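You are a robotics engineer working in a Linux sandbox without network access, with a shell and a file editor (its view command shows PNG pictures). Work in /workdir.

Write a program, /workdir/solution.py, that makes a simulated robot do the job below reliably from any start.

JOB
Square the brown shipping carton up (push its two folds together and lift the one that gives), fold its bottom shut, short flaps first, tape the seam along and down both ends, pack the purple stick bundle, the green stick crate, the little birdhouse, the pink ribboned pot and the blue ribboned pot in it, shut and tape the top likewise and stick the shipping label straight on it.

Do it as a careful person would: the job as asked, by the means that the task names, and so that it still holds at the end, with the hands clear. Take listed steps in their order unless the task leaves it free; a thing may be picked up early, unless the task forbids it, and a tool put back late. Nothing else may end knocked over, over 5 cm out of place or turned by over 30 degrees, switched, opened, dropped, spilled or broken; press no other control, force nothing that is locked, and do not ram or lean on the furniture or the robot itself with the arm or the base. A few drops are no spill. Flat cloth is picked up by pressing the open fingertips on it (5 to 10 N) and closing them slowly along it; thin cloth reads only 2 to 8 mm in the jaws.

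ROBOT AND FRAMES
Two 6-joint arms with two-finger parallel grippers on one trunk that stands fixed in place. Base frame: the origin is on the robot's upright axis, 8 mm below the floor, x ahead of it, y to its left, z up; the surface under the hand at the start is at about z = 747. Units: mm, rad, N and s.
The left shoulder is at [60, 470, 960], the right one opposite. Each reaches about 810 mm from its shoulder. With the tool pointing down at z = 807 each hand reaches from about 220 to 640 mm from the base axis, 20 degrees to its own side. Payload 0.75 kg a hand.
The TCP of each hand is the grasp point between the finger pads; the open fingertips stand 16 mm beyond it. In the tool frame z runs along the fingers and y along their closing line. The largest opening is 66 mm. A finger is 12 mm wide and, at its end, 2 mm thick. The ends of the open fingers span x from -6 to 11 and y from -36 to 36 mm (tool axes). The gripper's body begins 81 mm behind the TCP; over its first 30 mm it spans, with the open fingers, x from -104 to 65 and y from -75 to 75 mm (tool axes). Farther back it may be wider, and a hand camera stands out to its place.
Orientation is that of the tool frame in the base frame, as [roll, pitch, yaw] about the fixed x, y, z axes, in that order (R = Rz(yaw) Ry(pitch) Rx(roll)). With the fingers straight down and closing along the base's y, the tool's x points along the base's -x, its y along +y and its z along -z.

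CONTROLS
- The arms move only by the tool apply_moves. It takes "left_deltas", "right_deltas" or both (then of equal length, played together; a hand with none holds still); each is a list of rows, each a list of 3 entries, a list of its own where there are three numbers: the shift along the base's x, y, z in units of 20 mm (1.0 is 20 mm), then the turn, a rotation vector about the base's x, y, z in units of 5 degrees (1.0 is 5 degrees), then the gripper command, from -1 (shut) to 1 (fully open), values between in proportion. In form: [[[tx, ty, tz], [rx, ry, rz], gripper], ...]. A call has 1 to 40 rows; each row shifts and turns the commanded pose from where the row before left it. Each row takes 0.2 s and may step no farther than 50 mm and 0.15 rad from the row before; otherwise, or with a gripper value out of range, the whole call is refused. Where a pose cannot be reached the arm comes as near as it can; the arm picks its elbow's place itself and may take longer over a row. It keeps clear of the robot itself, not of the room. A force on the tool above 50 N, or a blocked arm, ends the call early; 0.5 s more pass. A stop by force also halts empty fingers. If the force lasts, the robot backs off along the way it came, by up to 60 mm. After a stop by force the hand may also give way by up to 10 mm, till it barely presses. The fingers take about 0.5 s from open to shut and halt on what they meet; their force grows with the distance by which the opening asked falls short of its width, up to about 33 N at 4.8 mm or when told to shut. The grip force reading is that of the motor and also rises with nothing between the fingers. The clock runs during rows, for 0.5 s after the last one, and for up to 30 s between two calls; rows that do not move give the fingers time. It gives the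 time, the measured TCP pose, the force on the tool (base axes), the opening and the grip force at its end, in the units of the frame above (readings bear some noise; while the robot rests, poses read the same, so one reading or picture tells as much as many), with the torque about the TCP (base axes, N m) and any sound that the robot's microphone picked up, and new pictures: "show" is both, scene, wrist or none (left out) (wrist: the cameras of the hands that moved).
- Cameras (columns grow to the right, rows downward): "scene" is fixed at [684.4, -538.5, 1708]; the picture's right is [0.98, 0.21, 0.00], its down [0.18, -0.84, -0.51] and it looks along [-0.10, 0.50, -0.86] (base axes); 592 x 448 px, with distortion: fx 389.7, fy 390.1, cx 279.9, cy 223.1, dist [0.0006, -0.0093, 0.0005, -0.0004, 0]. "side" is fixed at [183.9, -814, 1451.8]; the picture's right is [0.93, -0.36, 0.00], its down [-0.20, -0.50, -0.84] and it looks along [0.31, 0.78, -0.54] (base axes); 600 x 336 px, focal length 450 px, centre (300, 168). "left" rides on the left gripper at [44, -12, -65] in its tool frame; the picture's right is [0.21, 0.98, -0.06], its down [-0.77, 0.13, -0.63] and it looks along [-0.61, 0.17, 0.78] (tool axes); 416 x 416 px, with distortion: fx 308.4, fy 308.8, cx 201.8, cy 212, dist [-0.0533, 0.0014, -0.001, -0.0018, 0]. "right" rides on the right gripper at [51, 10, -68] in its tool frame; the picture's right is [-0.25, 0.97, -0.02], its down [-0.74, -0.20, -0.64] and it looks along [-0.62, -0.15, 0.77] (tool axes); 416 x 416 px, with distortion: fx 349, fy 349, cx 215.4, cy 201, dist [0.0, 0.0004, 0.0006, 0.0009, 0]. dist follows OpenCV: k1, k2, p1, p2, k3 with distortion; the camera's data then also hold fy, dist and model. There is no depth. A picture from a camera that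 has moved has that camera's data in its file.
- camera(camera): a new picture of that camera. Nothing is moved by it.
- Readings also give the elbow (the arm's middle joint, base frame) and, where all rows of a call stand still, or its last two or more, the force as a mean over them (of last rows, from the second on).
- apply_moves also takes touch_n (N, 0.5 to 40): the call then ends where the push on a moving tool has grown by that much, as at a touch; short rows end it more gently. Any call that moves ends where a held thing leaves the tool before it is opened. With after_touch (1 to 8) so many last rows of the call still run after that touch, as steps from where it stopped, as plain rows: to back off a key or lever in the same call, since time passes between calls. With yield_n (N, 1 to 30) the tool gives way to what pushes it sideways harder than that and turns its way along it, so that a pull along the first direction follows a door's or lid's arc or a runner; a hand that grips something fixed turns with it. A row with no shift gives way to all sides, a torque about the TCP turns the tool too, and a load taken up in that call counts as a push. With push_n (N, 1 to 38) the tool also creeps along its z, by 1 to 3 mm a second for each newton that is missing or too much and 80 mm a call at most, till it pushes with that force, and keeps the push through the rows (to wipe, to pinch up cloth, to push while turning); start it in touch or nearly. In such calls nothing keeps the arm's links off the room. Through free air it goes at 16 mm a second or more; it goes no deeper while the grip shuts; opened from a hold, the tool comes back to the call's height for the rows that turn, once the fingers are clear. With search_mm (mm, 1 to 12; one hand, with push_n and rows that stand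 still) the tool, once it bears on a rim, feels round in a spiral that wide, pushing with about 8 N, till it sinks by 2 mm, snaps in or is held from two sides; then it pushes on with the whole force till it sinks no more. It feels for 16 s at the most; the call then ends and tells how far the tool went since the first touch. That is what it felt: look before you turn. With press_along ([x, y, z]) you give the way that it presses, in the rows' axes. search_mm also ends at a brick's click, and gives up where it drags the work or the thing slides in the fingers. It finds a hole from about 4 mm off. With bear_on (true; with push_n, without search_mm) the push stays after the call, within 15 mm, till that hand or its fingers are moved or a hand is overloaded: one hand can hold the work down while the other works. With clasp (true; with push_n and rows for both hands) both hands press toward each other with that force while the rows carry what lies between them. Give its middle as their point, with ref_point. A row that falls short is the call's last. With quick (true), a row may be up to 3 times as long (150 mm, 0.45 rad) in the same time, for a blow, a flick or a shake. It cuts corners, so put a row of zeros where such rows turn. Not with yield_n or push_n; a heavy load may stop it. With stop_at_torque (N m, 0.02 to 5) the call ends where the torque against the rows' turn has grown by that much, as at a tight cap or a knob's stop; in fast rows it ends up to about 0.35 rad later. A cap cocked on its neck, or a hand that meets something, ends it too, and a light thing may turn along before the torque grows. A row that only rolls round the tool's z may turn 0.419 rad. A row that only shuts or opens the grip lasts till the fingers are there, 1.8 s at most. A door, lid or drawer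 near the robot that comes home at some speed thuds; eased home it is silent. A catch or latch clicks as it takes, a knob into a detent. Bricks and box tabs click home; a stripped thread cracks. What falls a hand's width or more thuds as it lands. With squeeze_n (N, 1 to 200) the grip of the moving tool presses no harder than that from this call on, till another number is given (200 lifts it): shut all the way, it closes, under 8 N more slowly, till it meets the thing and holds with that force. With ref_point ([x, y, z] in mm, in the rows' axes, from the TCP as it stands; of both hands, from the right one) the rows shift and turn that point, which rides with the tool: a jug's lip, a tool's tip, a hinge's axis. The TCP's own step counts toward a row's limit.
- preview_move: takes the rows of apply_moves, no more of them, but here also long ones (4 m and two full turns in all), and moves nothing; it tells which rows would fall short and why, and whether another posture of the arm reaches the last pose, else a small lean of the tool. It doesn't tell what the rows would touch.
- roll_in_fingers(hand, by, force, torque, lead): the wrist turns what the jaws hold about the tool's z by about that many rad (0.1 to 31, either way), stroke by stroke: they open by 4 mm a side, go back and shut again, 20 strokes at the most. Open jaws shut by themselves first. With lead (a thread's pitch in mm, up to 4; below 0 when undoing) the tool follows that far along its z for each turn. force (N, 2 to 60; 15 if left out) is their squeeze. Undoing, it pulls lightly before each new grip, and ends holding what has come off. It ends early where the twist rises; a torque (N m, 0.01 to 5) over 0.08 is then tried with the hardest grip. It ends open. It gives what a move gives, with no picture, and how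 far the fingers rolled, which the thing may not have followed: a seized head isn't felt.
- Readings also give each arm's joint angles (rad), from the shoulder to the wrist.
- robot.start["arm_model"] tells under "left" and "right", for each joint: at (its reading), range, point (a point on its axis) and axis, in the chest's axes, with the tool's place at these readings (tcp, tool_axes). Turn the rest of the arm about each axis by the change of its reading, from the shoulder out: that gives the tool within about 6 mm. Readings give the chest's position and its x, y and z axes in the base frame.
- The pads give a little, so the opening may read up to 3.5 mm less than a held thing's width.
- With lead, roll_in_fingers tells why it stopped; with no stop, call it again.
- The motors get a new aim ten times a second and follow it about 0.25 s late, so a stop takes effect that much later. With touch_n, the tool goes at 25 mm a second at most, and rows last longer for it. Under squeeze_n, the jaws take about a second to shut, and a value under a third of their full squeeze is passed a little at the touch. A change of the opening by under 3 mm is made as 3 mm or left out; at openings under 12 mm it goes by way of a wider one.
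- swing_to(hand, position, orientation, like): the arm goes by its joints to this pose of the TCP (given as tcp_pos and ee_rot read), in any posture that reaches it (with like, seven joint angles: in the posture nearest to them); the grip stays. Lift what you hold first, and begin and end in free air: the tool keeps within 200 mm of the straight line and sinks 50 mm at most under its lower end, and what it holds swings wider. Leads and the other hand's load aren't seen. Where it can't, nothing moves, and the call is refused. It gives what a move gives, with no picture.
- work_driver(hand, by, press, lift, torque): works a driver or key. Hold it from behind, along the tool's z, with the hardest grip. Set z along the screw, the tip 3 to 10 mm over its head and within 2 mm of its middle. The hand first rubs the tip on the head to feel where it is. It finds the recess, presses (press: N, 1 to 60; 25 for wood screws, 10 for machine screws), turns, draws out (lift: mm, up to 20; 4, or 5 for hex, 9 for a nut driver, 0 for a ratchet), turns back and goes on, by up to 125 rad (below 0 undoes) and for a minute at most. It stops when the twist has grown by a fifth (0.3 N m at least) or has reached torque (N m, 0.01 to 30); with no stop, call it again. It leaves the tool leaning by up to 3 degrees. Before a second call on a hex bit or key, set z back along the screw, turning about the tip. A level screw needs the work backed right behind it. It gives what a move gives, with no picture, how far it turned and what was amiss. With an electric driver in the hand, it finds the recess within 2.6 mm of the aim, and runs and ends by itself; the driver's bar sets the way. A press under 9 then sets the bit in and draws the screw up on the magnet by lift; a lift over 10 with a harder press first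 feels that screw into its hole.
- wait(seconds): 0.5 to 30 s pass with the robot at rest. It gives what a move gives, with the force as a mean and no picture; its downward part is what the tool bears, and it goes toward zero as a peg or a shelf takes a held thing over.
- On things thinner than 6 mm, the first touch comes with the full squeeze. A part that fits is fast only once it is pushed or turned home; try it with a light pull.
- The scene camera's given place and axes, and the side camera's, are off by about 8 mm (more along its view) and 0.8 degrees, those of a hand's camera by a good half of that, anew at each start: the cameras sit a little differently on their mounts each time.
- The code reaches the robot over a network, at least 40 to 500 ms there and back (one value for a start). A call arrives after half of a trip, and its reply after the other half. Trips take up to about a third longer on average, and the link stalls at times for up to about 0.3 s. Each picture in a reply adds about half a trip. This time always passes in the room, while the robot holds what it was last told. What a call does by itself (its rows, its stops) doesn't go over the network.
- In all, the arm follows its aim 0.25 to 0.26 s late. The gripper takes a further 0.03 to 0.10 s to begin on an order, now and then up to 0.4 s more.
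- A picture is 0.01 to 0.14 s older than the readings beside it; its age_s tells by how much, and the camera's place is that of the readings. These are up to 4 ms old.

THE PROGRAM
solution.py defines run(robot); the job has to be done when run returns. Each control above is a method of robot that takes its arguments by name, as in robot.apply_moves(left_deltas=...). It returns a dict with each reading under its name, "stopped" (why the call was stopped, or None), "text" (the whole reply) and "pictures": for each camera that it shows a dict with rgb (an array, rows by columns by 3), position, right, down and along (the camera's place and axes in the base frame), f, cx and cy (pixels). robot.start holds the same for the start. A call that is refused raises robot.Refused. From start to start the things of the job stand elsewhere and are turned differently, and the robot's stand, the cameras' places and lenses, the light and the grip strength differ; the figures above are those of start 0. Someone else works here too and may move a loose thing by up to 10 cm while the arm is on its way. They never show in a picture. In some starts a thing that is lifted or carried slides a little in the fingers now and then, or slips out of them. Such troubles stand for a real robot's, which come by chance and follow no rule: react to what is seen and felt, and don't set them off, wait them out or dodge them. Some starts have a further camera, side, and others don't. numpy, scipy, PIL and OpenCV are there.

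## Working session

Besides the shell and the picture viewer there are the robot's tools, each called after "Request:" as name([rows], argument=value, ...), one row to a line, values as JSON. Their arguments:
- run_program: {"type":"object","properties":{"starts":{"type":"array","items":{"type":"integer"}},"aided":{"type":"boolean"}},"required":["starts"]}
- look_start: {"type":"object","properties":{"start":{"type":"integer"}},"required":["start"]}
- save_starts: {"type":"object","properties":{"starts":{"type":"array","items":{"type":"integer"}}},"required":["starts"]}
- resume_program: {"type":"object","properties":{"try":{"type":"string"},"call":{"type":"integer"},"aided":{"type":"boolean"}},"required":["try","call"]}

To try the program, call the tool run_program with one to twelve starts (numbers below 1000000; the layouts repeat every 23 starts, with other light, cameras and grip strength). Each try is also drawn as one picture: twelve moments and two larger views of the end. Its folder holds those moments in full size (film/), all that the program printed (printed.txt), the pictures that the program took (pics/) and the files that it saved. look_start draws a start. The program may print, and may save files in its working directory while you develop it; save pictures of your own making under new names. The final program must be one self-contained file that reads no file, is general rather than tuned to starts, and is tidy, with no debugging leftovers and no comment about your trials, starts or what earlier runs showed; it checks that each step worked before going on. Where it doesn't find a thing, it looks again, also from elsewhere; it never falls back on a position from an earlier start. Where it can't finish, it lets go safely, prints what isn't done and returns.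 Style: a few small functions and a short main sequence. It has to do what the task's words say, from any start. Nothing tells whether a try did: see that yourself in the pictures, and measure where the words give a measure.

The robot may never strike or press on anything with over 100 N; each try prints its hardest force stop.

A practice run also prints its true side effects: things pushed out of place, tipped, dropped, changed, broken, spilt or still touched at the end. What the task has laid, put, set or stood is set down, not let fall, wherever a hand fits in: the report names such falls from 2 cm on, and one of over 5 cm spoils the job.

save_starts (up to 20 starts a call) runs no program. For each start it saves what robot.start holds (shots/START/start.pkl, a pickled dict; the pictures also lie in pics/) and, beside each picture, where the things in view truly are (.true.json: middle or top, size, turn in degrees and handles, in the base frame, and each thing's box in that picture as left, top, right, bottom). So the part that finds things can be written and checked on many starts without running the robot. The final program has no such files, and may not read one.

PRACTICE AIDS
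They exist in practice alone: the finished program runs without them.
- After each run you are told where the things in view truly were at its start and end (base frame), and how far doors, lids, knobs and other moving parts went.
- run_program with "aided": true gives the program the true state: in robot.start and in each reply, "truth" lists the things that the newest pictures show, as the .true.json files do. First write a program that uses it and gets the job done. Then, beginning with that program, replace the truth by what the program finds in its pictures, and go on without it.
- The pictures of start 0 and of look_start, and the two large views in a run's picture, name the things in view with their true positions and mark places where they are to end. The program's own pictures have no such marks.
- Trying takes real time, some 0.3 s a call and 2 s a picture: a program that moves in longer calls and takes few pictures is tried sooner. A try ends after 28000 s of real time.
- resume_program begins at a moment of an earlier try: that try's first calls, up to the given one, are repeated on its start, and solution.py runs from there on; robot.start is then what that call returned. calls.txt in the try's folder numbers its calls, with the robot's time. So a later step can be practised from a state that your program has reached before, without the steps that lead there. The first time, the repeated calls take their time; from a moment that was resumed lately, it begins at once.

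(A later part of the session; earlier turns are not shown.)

View /workdir/tmp/m.png

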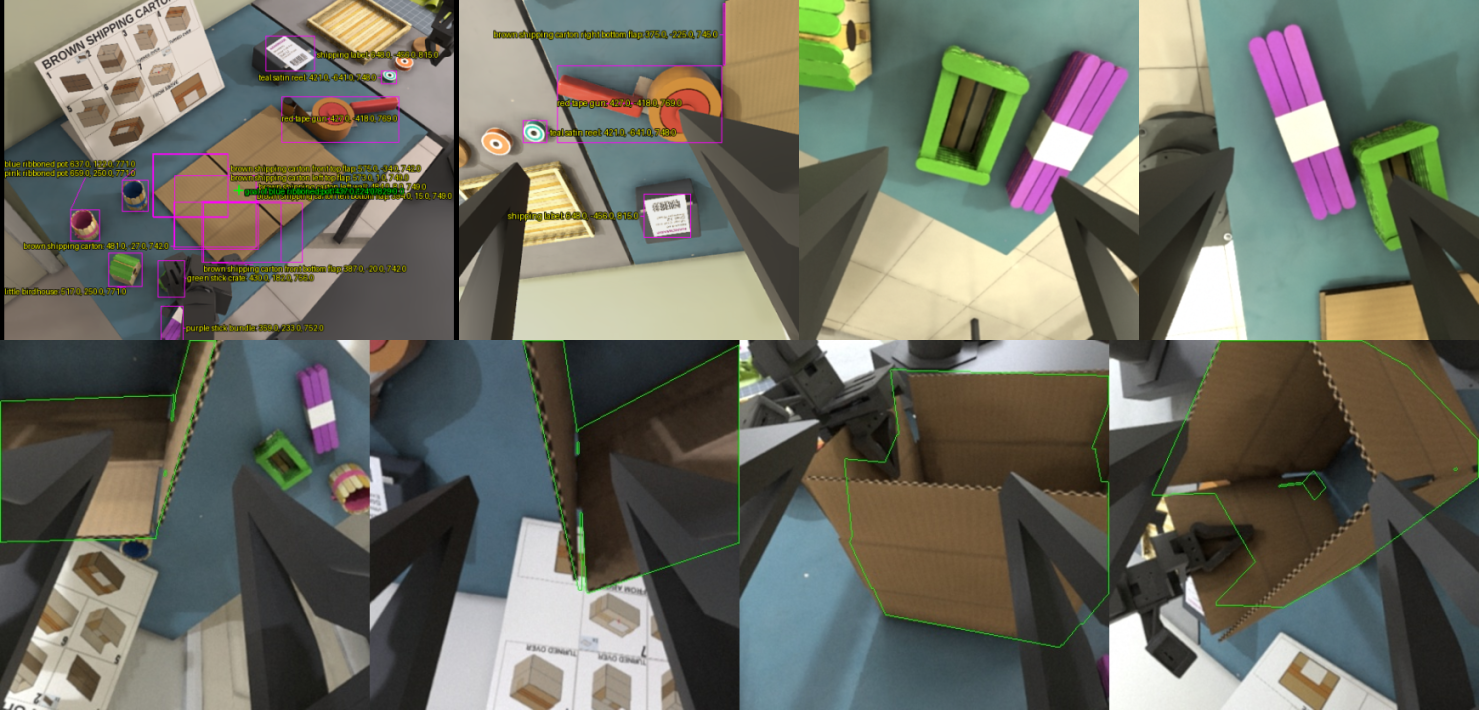

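```bash
cd /workdir && wc -l src/*.py && cat src/a_arm.py src/b_shapes.py
```

```text
  288 src/a_arm.py
  114 src/b_shapes.py
  168 src/c_rig.py
  149 src/d_camera.py
  258 src/e_sight.py
  111 src/f_carry.py
  166 src/g_square.py
  124 src/h_fold.py
   91 src/i_tape.py
   88 src/j_pack.py
   46 src/k_label.py
  120 src/l_clear.py
   60 src/m_main.py
 1783 total
import re
from collections import namedtuple
from contextlib import suppress
from functools import lru_cache, partial
from itertools import combinations, product

import cv2
import numpy as np
from scipy import ndimage
from scipy.optimize import least_squares, minimize
from scipy.spatial import cKDTree
from scipy.spatial.transform import Rotation

X, Y, Z = np.eye(3)


class Trouble(Exception):
    """A step could not be done."""


def expect(condition, complaint):
    if not condition:
        raise Trouble(complaint)


# ---------------------------------------------------------------- geometry

def vec(*values):
    return np.array(values, float)


def unit(v):
    return np.asarray(v, float) / np.linalg.norm(v)


def spin(rotvec):
    return cv2.Rodrigues(np.asarray(rotvec, float))[0]


def turn(axis, degrees):
    return spin(unit(axis) * np.radians(degrees))


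def rotvec(matrix):
    return cv2.Rodrigues(matrix)[0][:, 0]


def axes(z, x=None, y=None):
    """The rotation with this z axis whose x (or y) axis is nearest to the given one."""
    z = unit(z)
    x = unit(np.cross(y, z) if x is None else x - z * (x @ z))
    return np.stack([x, np.cross(z, x), z], 1)


class Pose:
    """A rigid frame; `pose @ other` chains frames and `pose(points)` maps points."""

    def __init__(self, p=(0, 0, 0), R=np.eye(3)):
        self.p, self.R = np.array(p, float), np.array(R, float)

    def __matmul__(self, other):
        return Pose(self(other.p), self.R @ other.R)

    def __call__(self, points):
        return np.asarray(points, float) @ self.R.T + self.p

    def __add__(self, shift):
        return Pose(self.p + shift, self.R)

    @property
    def inv(self):
        return Pose(-self.p @ self.R, self.R.T)

    @property
    def yaw(self):
        return np.degrees(np.arctan2(self.R[1, 0], self.R[0, 0]))

    def toward(self, other, part):
        return Pose(self.p + (other.p - self.p) * part, spin(rotvec(other.R @ self.R.T) * part) @ self.R)


def placed(point, at, R):
    """The frame with rotation R whose own `point` lies `at` the given place."""
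    return Pose(at - R @ point, R)


# ---------------------------------------------------------------- arms

UPPER_ARM, FOREARM, HAND, ELBOW_CRANK, REACH = 305.9, 300.0, 199.7, 0.1974, 598
JOINT_MIN = vec(-3.054, -1.815, 0.21, -3.054, -1.832, -3.054)
JOINT_MAX = vec(3.054, 1.221, 3.106, 3.054, 2.199, 3.054)
JOINT_FRICTION = np.radians([0.24, 0.7, 0.55, 0.28, 0.33, 0.3])
JOINT_SAG = np.radians([0, 0.22, 0.1, 0.9, 0.4, 0])
JOINT_STIFFNESS = vec(150, 270, 270, 95, 95, 20)
OPEN, ROW_SECONDS = 66.0, 0.2
TIP, NO_LOAD = vec(0, 0, 16), (0.0, (0, 0, 0))


def forward(q):
    """The tool's pose and the elbow's place, from the shoulder."""
    waist = spin(Z * q[0])
    elbow = waist @ spin(Y * (q[1] + ELBOW_CRANK))[:, 2] * UPPER_ARM
    forearm = waist @ spin(Y * (q[1] + q[2]))
    R = forearm @ spin(Z * q[3]) @ spin(Y * q[4]) @ spin(Z * q[5])
    return Pose(elbow + forearm[:, 2] * FOREARM + R[:, 2] * HAND, R), elbow


def inverse(pose):
    """The joint angles for a tool pose from the shoulder, with the wrist bent either way."""
    wrist = pose.p - pose.R[:, 2] * HAND
    bend = np.arccos(np.clip((wrist @ wrist - UPPER_ARM ** 2 - FOREARM ** 2) / (2 * UPPER_ARM * FOREARM), -1, 1))
    lift = np.arctan2(np.hypot(*wrist[:2]), wrist[2])
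    lift -= np.arctan2(FOREARM * np.sin(bend), UPPER_ARM + FOREARM * np.cos(bend))
    waist = np.arctan2(wrist[1], wrist[0])
    M = (spin(Z * waist) @ spin(Y * (lift + bend))).T @ pose.R
    return [vec(waist, lift - ELBOW_CRANK, bend + ELBOW_CRANK, np.arctan2(s * M[1, 2], s * M[0, 2]),
                s * np.arccos(np.clip(M[2, 2], -1, 1)), np.arctan2(s * M[2, 1], -s * M[2, 0])) for s in (1, -1)]


def joint_margin(q):
    return min((q - JOINT_MIN).min(), (JOINT_MAX - q).min())


def slack(q):
    """How far the joints are from their limits, the arm from being stretched out and the hand from the forearm."""
    bracket = np.arccos(-0.88 * np.sin(q[4]) * np.cos(q[5]) - 0.46 * np.cos(q[4]))
    return min(joint_margin(q) - 0.04, q[2] - 0.52, bracket - 0.5)


def stride(a, b):
    """The step between two postures, in rows."""
    p, q = forward(a)[0], forward(b)[0]
    return max(np.abs(b - a).max() / 0.22, np.linalg.norm(q.p - p.p) / 44, np.linalg.norm(q.R - p.R) / 0.186)


def joint_torque(q, load, force, at):
    """N m on each joint from the arm's weight with a load (kg, place), and from a force at a point of the tool."""
    tool, elbow = forward(q)
    wrist = tool.p - tool.R[:, 2] * HAND
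    across, along = spin(Z * q[0])[:, 1], unit(wrist - elbow)
    points = np.array([Z * 0, Z * 0, elbow, wrist, wrist, wrist])
    hinges = np.array([Z, across, across, along, spin(along * q[3]) @ across, tool.R[:, 2]])
    masses = [(0.8, elbow * 0.7, 2), (0.74, elbow + (wrist - elbow) * 0.63, 3), (0.67, tool((-10, 0, -110)), 6),
              (load[0], tool(load[1]), 6)]
    levers = sum(kg * (place - points) * (np.arange(6) < carriers)[:, None] for kg, place, carriers in masses)
    weight = 9.81e-3 * (levers[:, 0] * hinges[:, 1] - levers[:, 1] * hinges[:, 0])
    return weight, 1e-3 * (np.cross(hinges, tool(at) - points) @ force)


class Step:
    """A goal for a hand: a pose or joint angles, an opening, and the force it is to press with there."""

    def __init__(self, to=None, grip=None, force=(0, 0, 0)):
        self.to, self.grip, self.force = to, grip, np.array(force, float)

    @classmethod
    def of(cls, goal):
        return goal if isinstance(goal, cls) else cls(grip=goal) if goal is None or np.isscalar(goal) else cls(goal)


def steps_of(way):
    """A way is a list of steps, poses, openings and pauses, or a list of legs that are such lists."""
    return [step for leg in way for step in steps_of(leg)] if isinstance(way, (list, tuple)) else [Step.of(way)]


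class Arm:
    """One arm: its calibration, its aim, and the lead that its soft joints need."""

    def __init__(self, name, reply):
        self.name, self.side = name, 1 if name == "left" else -1
        self.signs = vec(-self.side, 1, 1, -self.side, 1, -self.side)
        self.mount = vec(60, 470 * self.side, 960)
        self.base, self.offsets = Pose(self.mount), np.zeros(6)
        self.unload()
        self.read(reply)
        self.grip, self.camera = self.width, Camera(self, reply["pictures"][name])
        self.restart()

    def unload(self):
        self.held, self.hold, self.load, self.contact, self.cargo = None, None, NO_LOAD, TIP, TIP

    def read(self, reply):
        self.motors = np.array(reply[self.name + "_joint angles"])[[0, 1, 3, 4, 5, 6]] * self.signs
        self.told = Pose(reply[self.name + "_tcp_pos"],
                         Rotation.from_euler("xyz", reply[self.name + "_ee_rot"]).as_matrix())
        self.width = reply[self.name + "_grip_width"]

    def restart(self):
        """Takes the measured pose as the aim, as the robot does after a stop."""
        self.aim, self.sure = self.motors.copy(), False
        sag = 0.85 * JOINT_SAG * joint_torque(self.motors, NO_LOAD, Z * 0, TIP)[0]
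        self.command = forward(self.motors - sag)[0] + self.mount
        self.drag, self.trim, self.force = np.zeros(6), np.zeros(6), np.zeros(3)

    @property
    def row(self):
        return self.aim, self.grip, self.force

    def pose_at(self, motors):
        return self.base @ forward(motors + self.offsets)[0]

    @property
    def pose(self):
        return self.pose_at(self.motors)

    @property
    def goal(self):
        return self.pose_at(self.aim)

    def postures(self, pose):
        return [q - self.offsets for q in inverse(self.base.inv @ pose)]

    def solve(self, pose, near):
        q = self.postures(pose)[int(near[4] + self.offsets[4] < 0)]
        return q + 2 * np.pi * np.round((near - q) / (2 * np.pi))

    def trace(self, way):
        """The least slack along a way in the better posture, with the joint angles and openings that it passes."""
        steps, opening = [], self.grip
        for step in steps_of(way):
            opening = opening if step.grip is None else step.grip
            steps.append((steps[-1][0] if step.to is None else step.to, opening))
        options = []
        for first in self.postures(steps[0][0]):
            rows, least = [(first, steps[0][1])], min(slack(first), 2.5 * abs(first[4]) - 0.1)
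            for (a, _), (b, opening) in zip(steps, steps[1:]):
                count = int(np.linalg.norm(a.R - b.R) / 0.3 + np.linalg.norm(a.p - b.p) / 25) + 1
                for part in np.arange(1, count + 1) / count if least > -0.5 else ():
                    q = self.solve(a.toward(b, part), rows[-1][0])
                    least = min(least, slack(q), 2.5 * q[4] * np.sign(first[4]) - 0.1, 0.5 - abs(q[3] - rows[-1][0][3]) / 4)
                    rows.append((q, opening))
            options.append((min(least, 0.3) - 0.01 * abs(first[3]), rows))
        return max(options, key=lambda option: option[0])

    def body(self, q, opening):
        """Points on the forearm, the hand and what it holds."""
        tool, elbow = forward(q + self.offsets)
        forearm = Pose(elbow, spin(Z * q[0]) @ spin(Y * (q[1] + q[2])))
        held = self.width if opening == 0 == self.grip else 0
        points = [forearm(FOREARM_POINTS), tool(hand_points(round(max(opening, held)))), tool(self.cargo)]
        return self.base(np.vstack(points))

    def seconds(self, row, step, speed, rate):
        q, grip, force = row
        if step.to is None:
            return 0
        a, b = self.pose_at(q), step.to if isinstance(step.to, Pose) else self.pose_at(step.to)
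        angle = np.linalg.norm(rotvec(b.R @ a.R.T) if isinstance(step.to, Pose) else step.to - q)
        return max(np.linalg.norm(b.p - a.p) / speed, np.degrees(angle) / rate, np.linalg.norm(step.force - force) / 20)

    def leg(self, row, step, count):
        """So many rows of (joint angles, opening, force) from this row to the step; poses in a straight line."""
        q, grip, force = row
        if step.to is None:
            return [(q, grip if step.grip is None else step.grip, force)] * count
        start, rows = self.pose_at(q), []
        for part in np.arange(1, count + 1) / count:
            if isinstance(step.to, Pose):
                q = self.solve(start.toward(step.to, part), q)
                if joint_margin(q) < -0.03 or q[2] < JOINT_MIN[2] + 0.02:
                    raise Trouble(f"the {self.name} arm cannot reach {np.round(step.to.p)}")
            else:
                q = row[0] + (step.to - row[0]) * part
            opening = grip if step.grip is None else grip + (step.grip - grip) * part
            rows.append((q, opening, force + (step.force - force) * part))
        return rows

    def correct(self):
        """A joint that fell short gets more lead; one that went too far is led the other way."""
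        miss = self.aim - self.motors
        way = np.sign(miss) * (np.abs(miss) > 0.0015)
        self.trim = np.clip(self.trim + miss * (way * self.drag > 0.7), -0.03, 0.03)
        self.drag = np.where(way, way, self.drag)

    def rows_to(self, q, grip, force):
        """The shift and turn of the command that bring the motors to q, against friction and gravity."""
        step = q - self.aim
        self.drag += (np.sign(step) - self.drag) * (1 - np.exp(-np.abs(step) / 0.005))
        self.trim *= np.exp(-np.abs(step).max() / 0.5)
        torque, push = joint_torque(q, self.load, force, self.contact)
        friction = JOINT_FRICTION + np.radians(0.08) * abs(torque[1]) * vec(0, 1, 0, 0, 0, 0)
        lead = self.drag * friction - JOINT_SAG * torque + push / JOINT_STIFFNESS + self.trim
        command = forward(np.clip(q + lead, JOINT_MIN + 0.02, JOINT_MAX - 0.02))[0] + self.mount
        shift, twist = command.p - self.command.p, rotvec(command.R @ self.command.R.T)
        part = 1 / max(1, np.linalg.norm(shift) / 49, np.linalg.norm(twist) / 0.148)
        self.aim, self.command, self.grip, self.force = q, self.command.toward(command, part), grip, force
        return [(shift * part / 20).tolist(), (np.degrees(twist) * part / 5).tolist(),
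                float(np.clip(2 * grip / OPEN - 1, -1, 1))]


# ---------------------------------------------------------------- shapes

DOWN = axes(-Z, -X)
CARD, HALF_WIDTH, HALF_LENGTH, RIM, FLAP_END = 3.5, 86.7, 121.7, 47.0, 136.0
LID = RIM + 1.5 * CARD
BACK, LEFT, FRONT, RIGHT = range(4)
SHUT = (90, 90, 90, 90)


class Block:
    """A box about the origin of a frame, its upright edges rounded by some radius."""

    def __init__(self, pose, size, radius=0):
        self.pose, self.half, self.radius = pose, np.array(size, float) / 2, radius

    def distance(self, points):
        d = np.abs((points - self.pose.p) @ self.pose.R) - self.half
        flat = d[..., :2] + self.radius
        flat = np.linalg.norm(np.maximum(flat, 0), axis=-1) + np.minimum(flat.max(-1), 0) - self.radius
        return np.hypot(np.maximum(flat, 0), np.maximum(d[..., 2], 0)) + np.minimum(np.maximum(flat, d[..., 2]), 0)

    def outline(self, *levels):
        """Points round the block at levels from -1 (its foot) to 1 (its top)."""
        angles = np.radians(np.arange(0, 360, 30 if self.radius else 45))
        ways = np.stack([np.cos(angles), np.sin(angles), 0 * angles], 1)
        ring = np.sign(ways.round(3)) * (self.half - self.radius) + ways * self.radius
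        return self.pose(np.vstack([ring + Z * self.half * level for level in levels]))

    def filling(self):
        return self.pose(grid(*(np.linspace(-half, half, int(half / 10) + 2) for half in self.half)))


class Cloud:
    """A body that is known by points on it."""

    def __init__(self, points):
        self.tree = cKDTree(points)

    def distance(self, points):
        return self.tree.query(points, distance_upper_bound=70)[0] - 20


def clearance(points, blocks):
    """The least distance of each set of points from the blocks."""
    return np.min([block.distance(points).min(-1) for block in blocks], 0)


def grid(xs, ys, zs):
    return np.stack(np.meshgrid(xs, ys, zs, indexing="ij"), -1).reshape(-1, 3).astype(float)


FOREARM_POINTS = grid((-25, 25), (-30, 30), np.linspace(30, 300, 8))


def finger_points(opening, side):
    widths = [(z, np.interp(z, (-48, 16), (27, 6)), np.interp(z, (-48, 16), (26, 3))) for z in (16, 6, -6, -20, -34, -48, -65)]
    return np.vstack([grid((-half, 0, half), side * (opening / 2 + vec(0, thick)), (z,)) for z, half, thick in widths])


@lru_cache
def hand_points(opening):
    """Points on the fingers, their rail, both cameras and the wrist, in the tool frame."""
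    parts = [grid((-18, 22), np.linspace(-76, 76, 7), (-81, -103)), grid((50, 65), (-18, 18), (-75, -95)),
             grid((-60, -85, -110), (-25, 0, 25), (-102, -143)), grid((-35, 0, 35), (-35, 0, 35), (-130, -165, -200))]
    return np.vstack(parts + [finger_points(opening, side) for side in (1, -1)])


class Carton:
    """The tube about its middle: x to the back wall, y to the left one, z to the upper flaps.

    Shear and flap angles are in degrees; a flap counts inward from the plane of its wall."""

    def __init__(self, pose, shear=0, upper=(0, 0, 0, 0), lower=(0, 0, 0, 0)):
        self.pose, self.shear, self.upper, self.lower = pose, shear, np.array(upper, float), np.array(lower, float)

    def but(self, **changes):
        return Carton(**{**vars(self), **changes})

    def wall(self, side):
        """The middle of a wall, with x pointing out of the carton."""
        skew, R = turn(Z, -self.shear), turn(Z, 90 * side)
        if side in (BACK, FRONT):
            return self.pose @ Pose(skew @ R @ X * HALF_WIDTH, R)
        return self.pose @ Pose(R @ X * HALF_LENGTH, skew @ R)

    def flap(self, side, angle, end=1):
        """The middle of a flap's hinge, with z along the flap and x out of its outer face."""
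        height = RIM + CARD * (side in (BACK, FRONT))
        return self.wall(side) @ Pose(Z * height * end, turn(X, 90 - 90 * end) @ turn(Y, -angle))

    def panels(self):
        """The corners of each wall and flap."""
        panels = []
        for side, half in enumerate((HALF_LENGTH, HALF_WIDTH) * 2):
            flap = grid((-1, 1), (3 - half, half - 3), (0, 84 + CARD * (side % 2)))
            panels += [self.wall(side)(grid((-1, 1), (-half, half), (-50, 50))),
                       self.flap(side, self.upper[side])(flap), self.flap(side, self.lower[side], -1)(flap)]
        return panels

    def bulk(self):
        """The carton as one solid, and the flaps that stand out from it."""
        top, foot = (max(LID, RIM + 89 * np.cos(np.radians(angles)).max()) for angles in (self.upper, self.lower))
        skew = 2 * HALF_WIDTH * abs(np.sin(np.radians(self.shear)))
        size = (2 * HALF_WIDTH + CARD, 2 * HALF_LENGTH + CARD + skew, top + foot)
        return [Block(self.pose @ Pose(Z * (top - foot) / 2), size)] + [
            Block(self.flap(side, angle) @ Pose((-15, 0, 44)), (34, 240 - 70 * (side % 2), 88))
            for side, angle in enumerate(self.upper) if angle < 0]

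    def lining(self):
        """The walls and upper flaps, thickened outward, for work inside the carton."""
        return [Block(frame @ Pose((40 - CARD / 2, 0, middle)), (80, 240 - 70 * (side % 2), height)) for side in range(4)
                for frame, middle, height in ((self.wall(side), 0, 100), (self.flap(side, self.upper[side]), 44, 88))]
```

```bash
cd /workdir && cat src/c_rig.py src/d_camera.py
```

```text
# ---------------------------------------------------------------- moving

class Rig:
    """The robot with both arms, moved in true poses, and what it knows of the table."""

    def __init__(self, robot):
        self.robot, self.room, self.things, self.packed, self.heard = robot, {}, {}, {}, []
        self.table = self.place = self.carton = self.bound_for = self.gun_home = None
        self.left, self.right = self.arms = Arm("left", robot.start), Arm("right", robot.start)

    def note(self, reply):
        self.heard += re.findall(r"heard:.*", reply["text"])
        for arm in self.arms:
            arm.read(reply)
        return reply

    def play(self, tracks):
        """Runs lists of (joint angles, opening, force), one entry a row; an arm without a list keeps its aim."""
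        count, done = len(next(iter(tracks.values()))), 0
        tracks = {arm: tracks.get(arm, [arm.row] * count) for arm in self.arms}
        while done < count:
            rows = {arm.name + "_deltas": [arm.rows_to(*entry) for entry in track[done:done + 40]]
                    for arm, track in tracks.items()}
            stopped = self.note(self.robot.apply_moves(**rows))["stopped"]
            if not stopped:
                done += 40
                continue
            for arm in self.arms:
                arm.restart()
            expect("left the tool" in stopped, stopped)
            for arm in self.arms:
                if arm.held and f"{arm.name} hand" in stopped:
                    self.lose(arm)
            done = min(done + int(re.search(r"\d+|$", stopped)[0] or 40) - 1, count - 1)

    def lose(self, arm):
        name = arm.held
        if name in self.things:
            now = arm.pose @ arm.hold.inv;log('lost at',ints(now.p-self.things[name].p))
            remember(self, name, level(*now.p[:2], self.things[name].p[2], now.yaw))
        arm.unload()
        raise Trouble(f"the {name} slipped from the fingers")

    def move(self, ways, speed=130, rate=32):
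        """Leads each arm along its way, step by step in time with the other."""
        tracks = {arm: [arm.row] for arm in ways}
        for stage in zip(*map(steps_of, ways.values())):
            stage = dict(zip(ways, stage))
            seconds = max(arm.seconds(tracks[arm][-1], step, speed, rate) for arm, step in stage.items())
            for arm, step in stage.items():
                tracks[arm] += arm.leg(tracks[arm][-1], step, max(1, int(np.ceil(seconds / ROW_SECONDS - 0.01))))
        self.play(self.smooth(tracks))

    @staticmethod
    def smooth(tracks):
        """Splits the rows that are too long."""
        out = {arm: [] for arm in tracks}
        for k in range(1, len(next(iter(tracks.values())))):
            parts = int(max(stride(t[k - 1][0], t[k][0]) for t in tracks.values())) + 1
            for arm, t in tracks.items():
                out[arm] += [(q, *t[k][1:]) for q in np.linspace(t[k - 1][0], t[k][0], parts + 1)[1:]]
        return out

    def go(self, arm, *way, **pace):
        self.move({arm: way}, **pace)

    def both(self, ways, **pace):
        self.move(dict(zip(self.arms, ways)), **pace)

    def settle(self, *arms, within=1.5):
        """In free air, trims the commands until the hands are at their aims."""
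        for _ in range(4):
            off = [arm for arm in arms if np.linalg.norm(arm.pose.p - arm.goal.p) > within]
            if not off:
                return
            for arm in off:
                arm.correct()
            self.play({arm: [arm.row] for arm in off})

    def swing(self, arm):
        """Tells the robot the arm's command and posture outright, where rows only tell changes."""
        try:
            self.note(self.robot.swing_to(hand=arm.name, position=arm.command.p.tolist(),
                                          orientation=Rotation.from_matrix(arm.command.R).as_euler("xyz").tolist(),
                                          like=np.insert(arm.aim * arm.signs, 2, 0).tolist()))
        except self.robot.Refused as refusal:
            arm.restart()
            raise Trouble(str(refusal))
        arm.sure = True

    def other(self, arm):
        return self.arms[arm is self.left]

    def blocks(self, arm, without=()):
        """What is in an arm's way."""
        other = self.other(arm)
        room = {**self.room, "other arm": [Cloud(other.body(other.aim, other.grip))]}
        return [block for name, blocks in room.items() if name not in without for block in blocks]

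    @staticmethod
    def leeway(arm, way, blocks, needed=-15):
        """The least room along a way, in mm: to the blocks, and to the arm's limits at 100 mm a radian."""
        if np.linalg.norm(steps_of(way)[0].to(-Z * HAND) - arm.mount) > REACH + 15:
            return -np.inf
        least, rows = arm.trace(way)
        if 100 * least < needed:
            return 100 * least - 100
        return min(100 * least, clearance(np.vstack([arm.body(*row) for row in rows]), blocks))

    def choose(self, arm, ways, without=(), enough=15, least=-8):
        """The first of the ways with enough leeway, else the one with the most."""
        blocks, best = self.blocks(arm, without), None
        for way in ways:
            leeway = self.leeway(arm, way, blocks, least)
            if leeway > least:
                least, best = leeway, way
            if leeway >= enough:
                break
        if best is None:
            raise Trouble(f"the {arm.name} arm has no room for its work")
        return best

    def route(self, arm, goal, opening):
        """Postures that lead the arm through free air to a goal."""
        blocks, chance = self.blocks(arm), np.random.default_rng(0)
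        parts = np.linspace(0, 1, 8 + int(2 * stride(arm.aim, goal)))[:, None]
        bulges = np.hstack([np.interp(parts, (0, 0.1, 0.5, 0.9, 1), row) for row in np.eye(5)[1:4]])
        line = arm.aim + (goal - arm.aim) * np.interp(parts, (0, 0.1, 0.9, 1), (0, 0.04, 0.96, 1))
        best, detour, route = -np.inf, np.zeros((3, 6)), line
        for trial in range(150):
            bends = -vec(0, 0.1, 0, 0, 0, 0) * trial + np.zeros((3, 1))
            if trial > 6:
                bends = 0.9 * detour + chance.normal(0, chance.uniform(0.03, 0.3), (3, 6)) * (1, 1, 1, 1, 0, 1)
            way = np.clip(line + bulges @ bends, np.minimum(JOINT_MIN + 0.1, line), np.maximum(JOINT_MAX - 0.1, line))
            points = np.array([arm.body(q, opening) for q in way])
            room = np.minimum(clearance(points, blocks), [100 * slack(q) + 30 for q in way])
            wanted = np.min([room[k] - 3 + 0.2 * np.abs(points - points[k]).max((1, 2)) for k in (0, -1)], 0)
            spare = (room - np.minimum(wanted, 30)).min()
            if spare > best:
                best, detour, route = spare, bends, way
            if best >= -trial / 10:
                return route
        if best < -22:
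            raise Trouble(f"the {arm.name} arm finds no free way")
        return route

    def travel(self, ways):
        """Takes the arms through free air to the first steps of their ways, in postures that suit the rest."""
        for arm, way in ways.items():
            goal, opening = arm.trace(way)[1][0]
            route = list(self.route(arm, goal, max(opening, arm.grip)))
            if goal[4] * arm.aim[4] < 0:
                route = self.flip_wrist(arm, route)
            self.play(self.smooth({arm: [arm.row] + [(q, opening, Z * 0) for q in route]}))
            if not arm.sure or np.abs(arm.motors - goal).max() > 0.5:
                self.swing(arm)
        self.settle(*ways)

    def flip_wrist(self, arm, route):
        """Follows a route until the wrist is bent the other way; rows cannot lead it through straight."""
        bends = np.array(route)[:, 4] * np.sign(arm.aim[4])
        before, after = max((bends > 0.15).sum(), 1), min((bends > -0.15).sum(), len(route) - 1)
        self.play(self.smooth({arm: [arm.row] + [(q, arm.grip, Z * 0) for q in route[:before]]}))
        arm.aim, arm.command = route[after], forward(route[after])[0] + arm.mount
        self.swing(arm)
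        return route[after:]


# ---------------------------------------------------------------- cameras and calibration

def nudge(values):
    """A small shift in mm and turn in degrees."""
    return Pose(values[:3], spin(np.radians(values[3:6])))


def lens(focal, centre):
    return np.vstack([np.column_stack([np.diag(focal), centre]), Z])


class Camera:
    """A hand's camera: its lens, its place on the tool and its colour cast."""

    def __init__(self, arm, picture):
        self.arm, self.zoom, self.grey = arm, 1.0, np.ones(3)
        self.mount = self.told = arm.told.inv @ Pose(picture["position"], axes(picture["along"], vec(*picture["right"])))
        self.focal = vec(picture["f"], picture.get("fy", picture["f"]))
        self.centre = vec(picture["cx"], picture["cy"]) - 0.5
        self.size = picture["rgb"].shape[1::-1]
        K = lens(self.focal, self.centre)
        self.maps = cv2.initUndistortRectifyMap(K, vec(*picture.get("dist", [0] * 5)), None, K, self.size, cv2.CV_32FC1)


class View:
    """A picture, freed of distortion, with the joint angles at which it was taken."""

    def __init__(self, camera, picture):
        self.camera, self.motors, self.opening = camera, camera.arm.motors, round(camera.arm.width)
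        self.rgb = cv2.remap(picture["rgb"], *camera.maps, cv2.INTER_CUBIC, borderMode=cv2.BORDER_REPLICATE)
        self.update()

    def update(self):
        self.pose = self.camera.arm.pose_at(self.motors) @ self.camera.mount
        self.focal = self.camera.focal * self.camera.zoom
        self.unproject = self.pose.R @ np.linalg.inv(lens(self.focal, self.camera.centre))

    def project(self, points):
        local = (points - self.pose.p) @ self.pose.R
        return local[..., :2] / np.maximum(local[..., 2:], 5) * self.focal + self.camera.centre

    def sample(self, picture, points):
        """A picture's values where it shows rows of points; zero outside it."""
        return cv2.remap(picture, self.project(points).astype(np.float32), None, cv2.INTER_LINEAR)


def snap(rig, arm):
    rig.go(arm, None)
    return View(arm.camera, rig.robot.camera(camera=arm.name)["pictures"][arm.name])


def look(rig, arm, target, places, roll=0):
    """A list with a view of the target from the first of these places that the arm can take its camera to, if any."""
    ways = ([Step(Pose(place, axes(target - place, y=-X) @ turn(Z, 180 + arm.side * (roll + more))) @ arm.camera.mount.inv, OPEN)]
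            for place in places for more in sorted(range(-150, 181, 30), key=abs))
    try:
        way = rig.choose(arm, ways, enough=20, least=12)
    except Trouble:
        return []
    rig.travel({arm: way})
    return [snap(rig, arm)]


def park(rig, *arms):
    rig.travel({arm: [Step(Pose((290, 430 * arm.side, 1080), DOWN), OPEN)] for arm in arms})


def matched(views):
    """Pairs of pixels that seem to show the same spot, and the views that they lie in."""
    sift, features = cv2.SIFT_create(700, contrastThreshold=0.02, enable_precise_upscale=True), []
    for k, view in enumerate(views):
        keys, looks = sift.detectAndCompute(view.rgb, None)
        if len(keys) > 10:
            features.append((k, np.array([key.pt for key in keys]), np.sqrt(looks / looks.sum(1, keepdims=True))))
    pixels, owners = [], []
    for (a, at_a, looks_a), (b, at_b, looks_b) in combinations(features, 2):
        unlike = 1 - looks_a @ looks_b.T
        best, (first, second) = unlike.argmin(1), np.partition(unlike, 1, 1)[:, :2].T
        good = (first < 0.6 * second) & (unlike.argmin(0)[best] == np.arange(len(best)))
        good &= np.linalg.norm(at_a - at_b[best], axis=1) > 6
        pixels += zip(at_a[good], at_b[best[good]])
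        owners += [(a, b)] * good.sum()
    return np.reshape(pixels, (-1, 2, 2)), np.reshape(owners, (-1, 2)).astype(int)


def crossing(views, pixels, owners):
    """Where the rays of matched pixels pass each other, and by how many pixels they miss."""
    eyes = np.array([view.pose.p for view in views])[owners]
    u, v = np.einsum("nkij,nkj->kni", np.array([view.unproject for view in views])[owners], np.insert(pixels, 2, 1, -1))
    between = eyes[:, 1] - eyes[:, 0]
    normal, across_u, across_v = np.cross(u, v), np.cross(between, u), np.cross(between, v)
    depth = (across_v * normal).sum(1) / (normal * normal).sum(1)
    miss = (normal * between).sum(1) / np.sqrt((across_u ** 2 + across_v ** 2).sum(1))
    return eyes[:, 0] + u * depth[:, None], miss * views[0].focal[0]


# How far the joints' zeros, the shoulder's frame, the camera's mount and its focal length may be off.
DOUBT = vec(*np.radians([0.7, 0.6, 0.6, 2.5, 2.5, 2.5]), 1, 1, 1, 0.1, 0.1, 0.01, 3, 3, 4, 0.3, 0.3, 0.3, 0.01)


def calibrate(arms, views):
    """Fits both arms and their cameras so that all views agree; returns the spots that they show."""
    def misses(x, used):
        for arm, values in zip(arms, x.reshape(2, -1) * DOUBT):
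            arm.offsets, arm.base = values[:6], nudge(values[6:]) + arm.mount
            arm.camera.mount, arm.camera.zoom = arm.camera.told @ nudge(values[12:]), 1 + values[18]
        for view in views:
            view.update()
        return crossing(views, pixels[used], owners[used])[1]

    def errors(x, used, within):
        miss = misses(x, used) * 3 / within
        return np.concatenate([0.6 * miss / np.hypot(1, miss), x])

    pixels, owners = matched(views)
    x, pair = np.zeros(2 * len(DOUBT)), owners @ (len(views), 1)
    for within in (45, 12, 4, 1.5):
        used = np.abs(misses(x, ...)) < within
        used &= np.bincount(pair, used)[pair] >= 6
        if used.sum() < 1000:
            raise Trouble("the hands' pictures have too little in common")
        x = least_squares(errors, x, max_nfev=8, args=(used, within)).x
    misses(x, used);log('cal',used.sum(),len(used),'%.2f'%np.median(np.abs(misses(x,used))),*[np.degrees(a.offsets) for a in arms])
    return crossing(views, pixels[used], owners[used])[0]


# For the left arm, and mirrored for the right one: the camera's place, where it looks, and its roll.
SURVEY = [((300, 380, 1150), (330, 410, 740), 0), ((430, 270, 1130), (290, 270, 740), 90),
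          ((420, 120, 1130), (300, 50, 740), 150), ((400, 80, 1150), (470, 170, 740), 30),
          ((380, 250, 1150), (470, 410, 740), -60), ((500, 330, 1130), (580, 360, 740), -30),
          ((300, 350, 1120), (430, 130, 740), 60), ((280, 330, 1120), (620, 130, 770), 100),
          ((450, 350, 1080), (700, 80, 790), -30), ((330, 60, 1150), (640, 40, 760), 0),
          ((400, -30, 1050), (720, 40, 810), 120), ((450, 150, 1000), (750, 30, 830), 180),
          ((300, 150, 980), (720, 40, 820), -120), ((480, 20, 1100), (700, 40, 790), -90),
          ((380, 230, 950), (720, 50, 810), 40)]


def survey(rig):
    """Views of the whole table from both hands, with their wrists in all manner of postures."""
    views = []
    park(rig, *rig.arms)
    for arm in rig.arms:
        mirror = vec(1, arm.side, 1)
        for place, target, roll in SURVEY:
            views += look(rig, arm, mirror * target, [mirror * place], roll)
        park(rig, arm)
    return views
```

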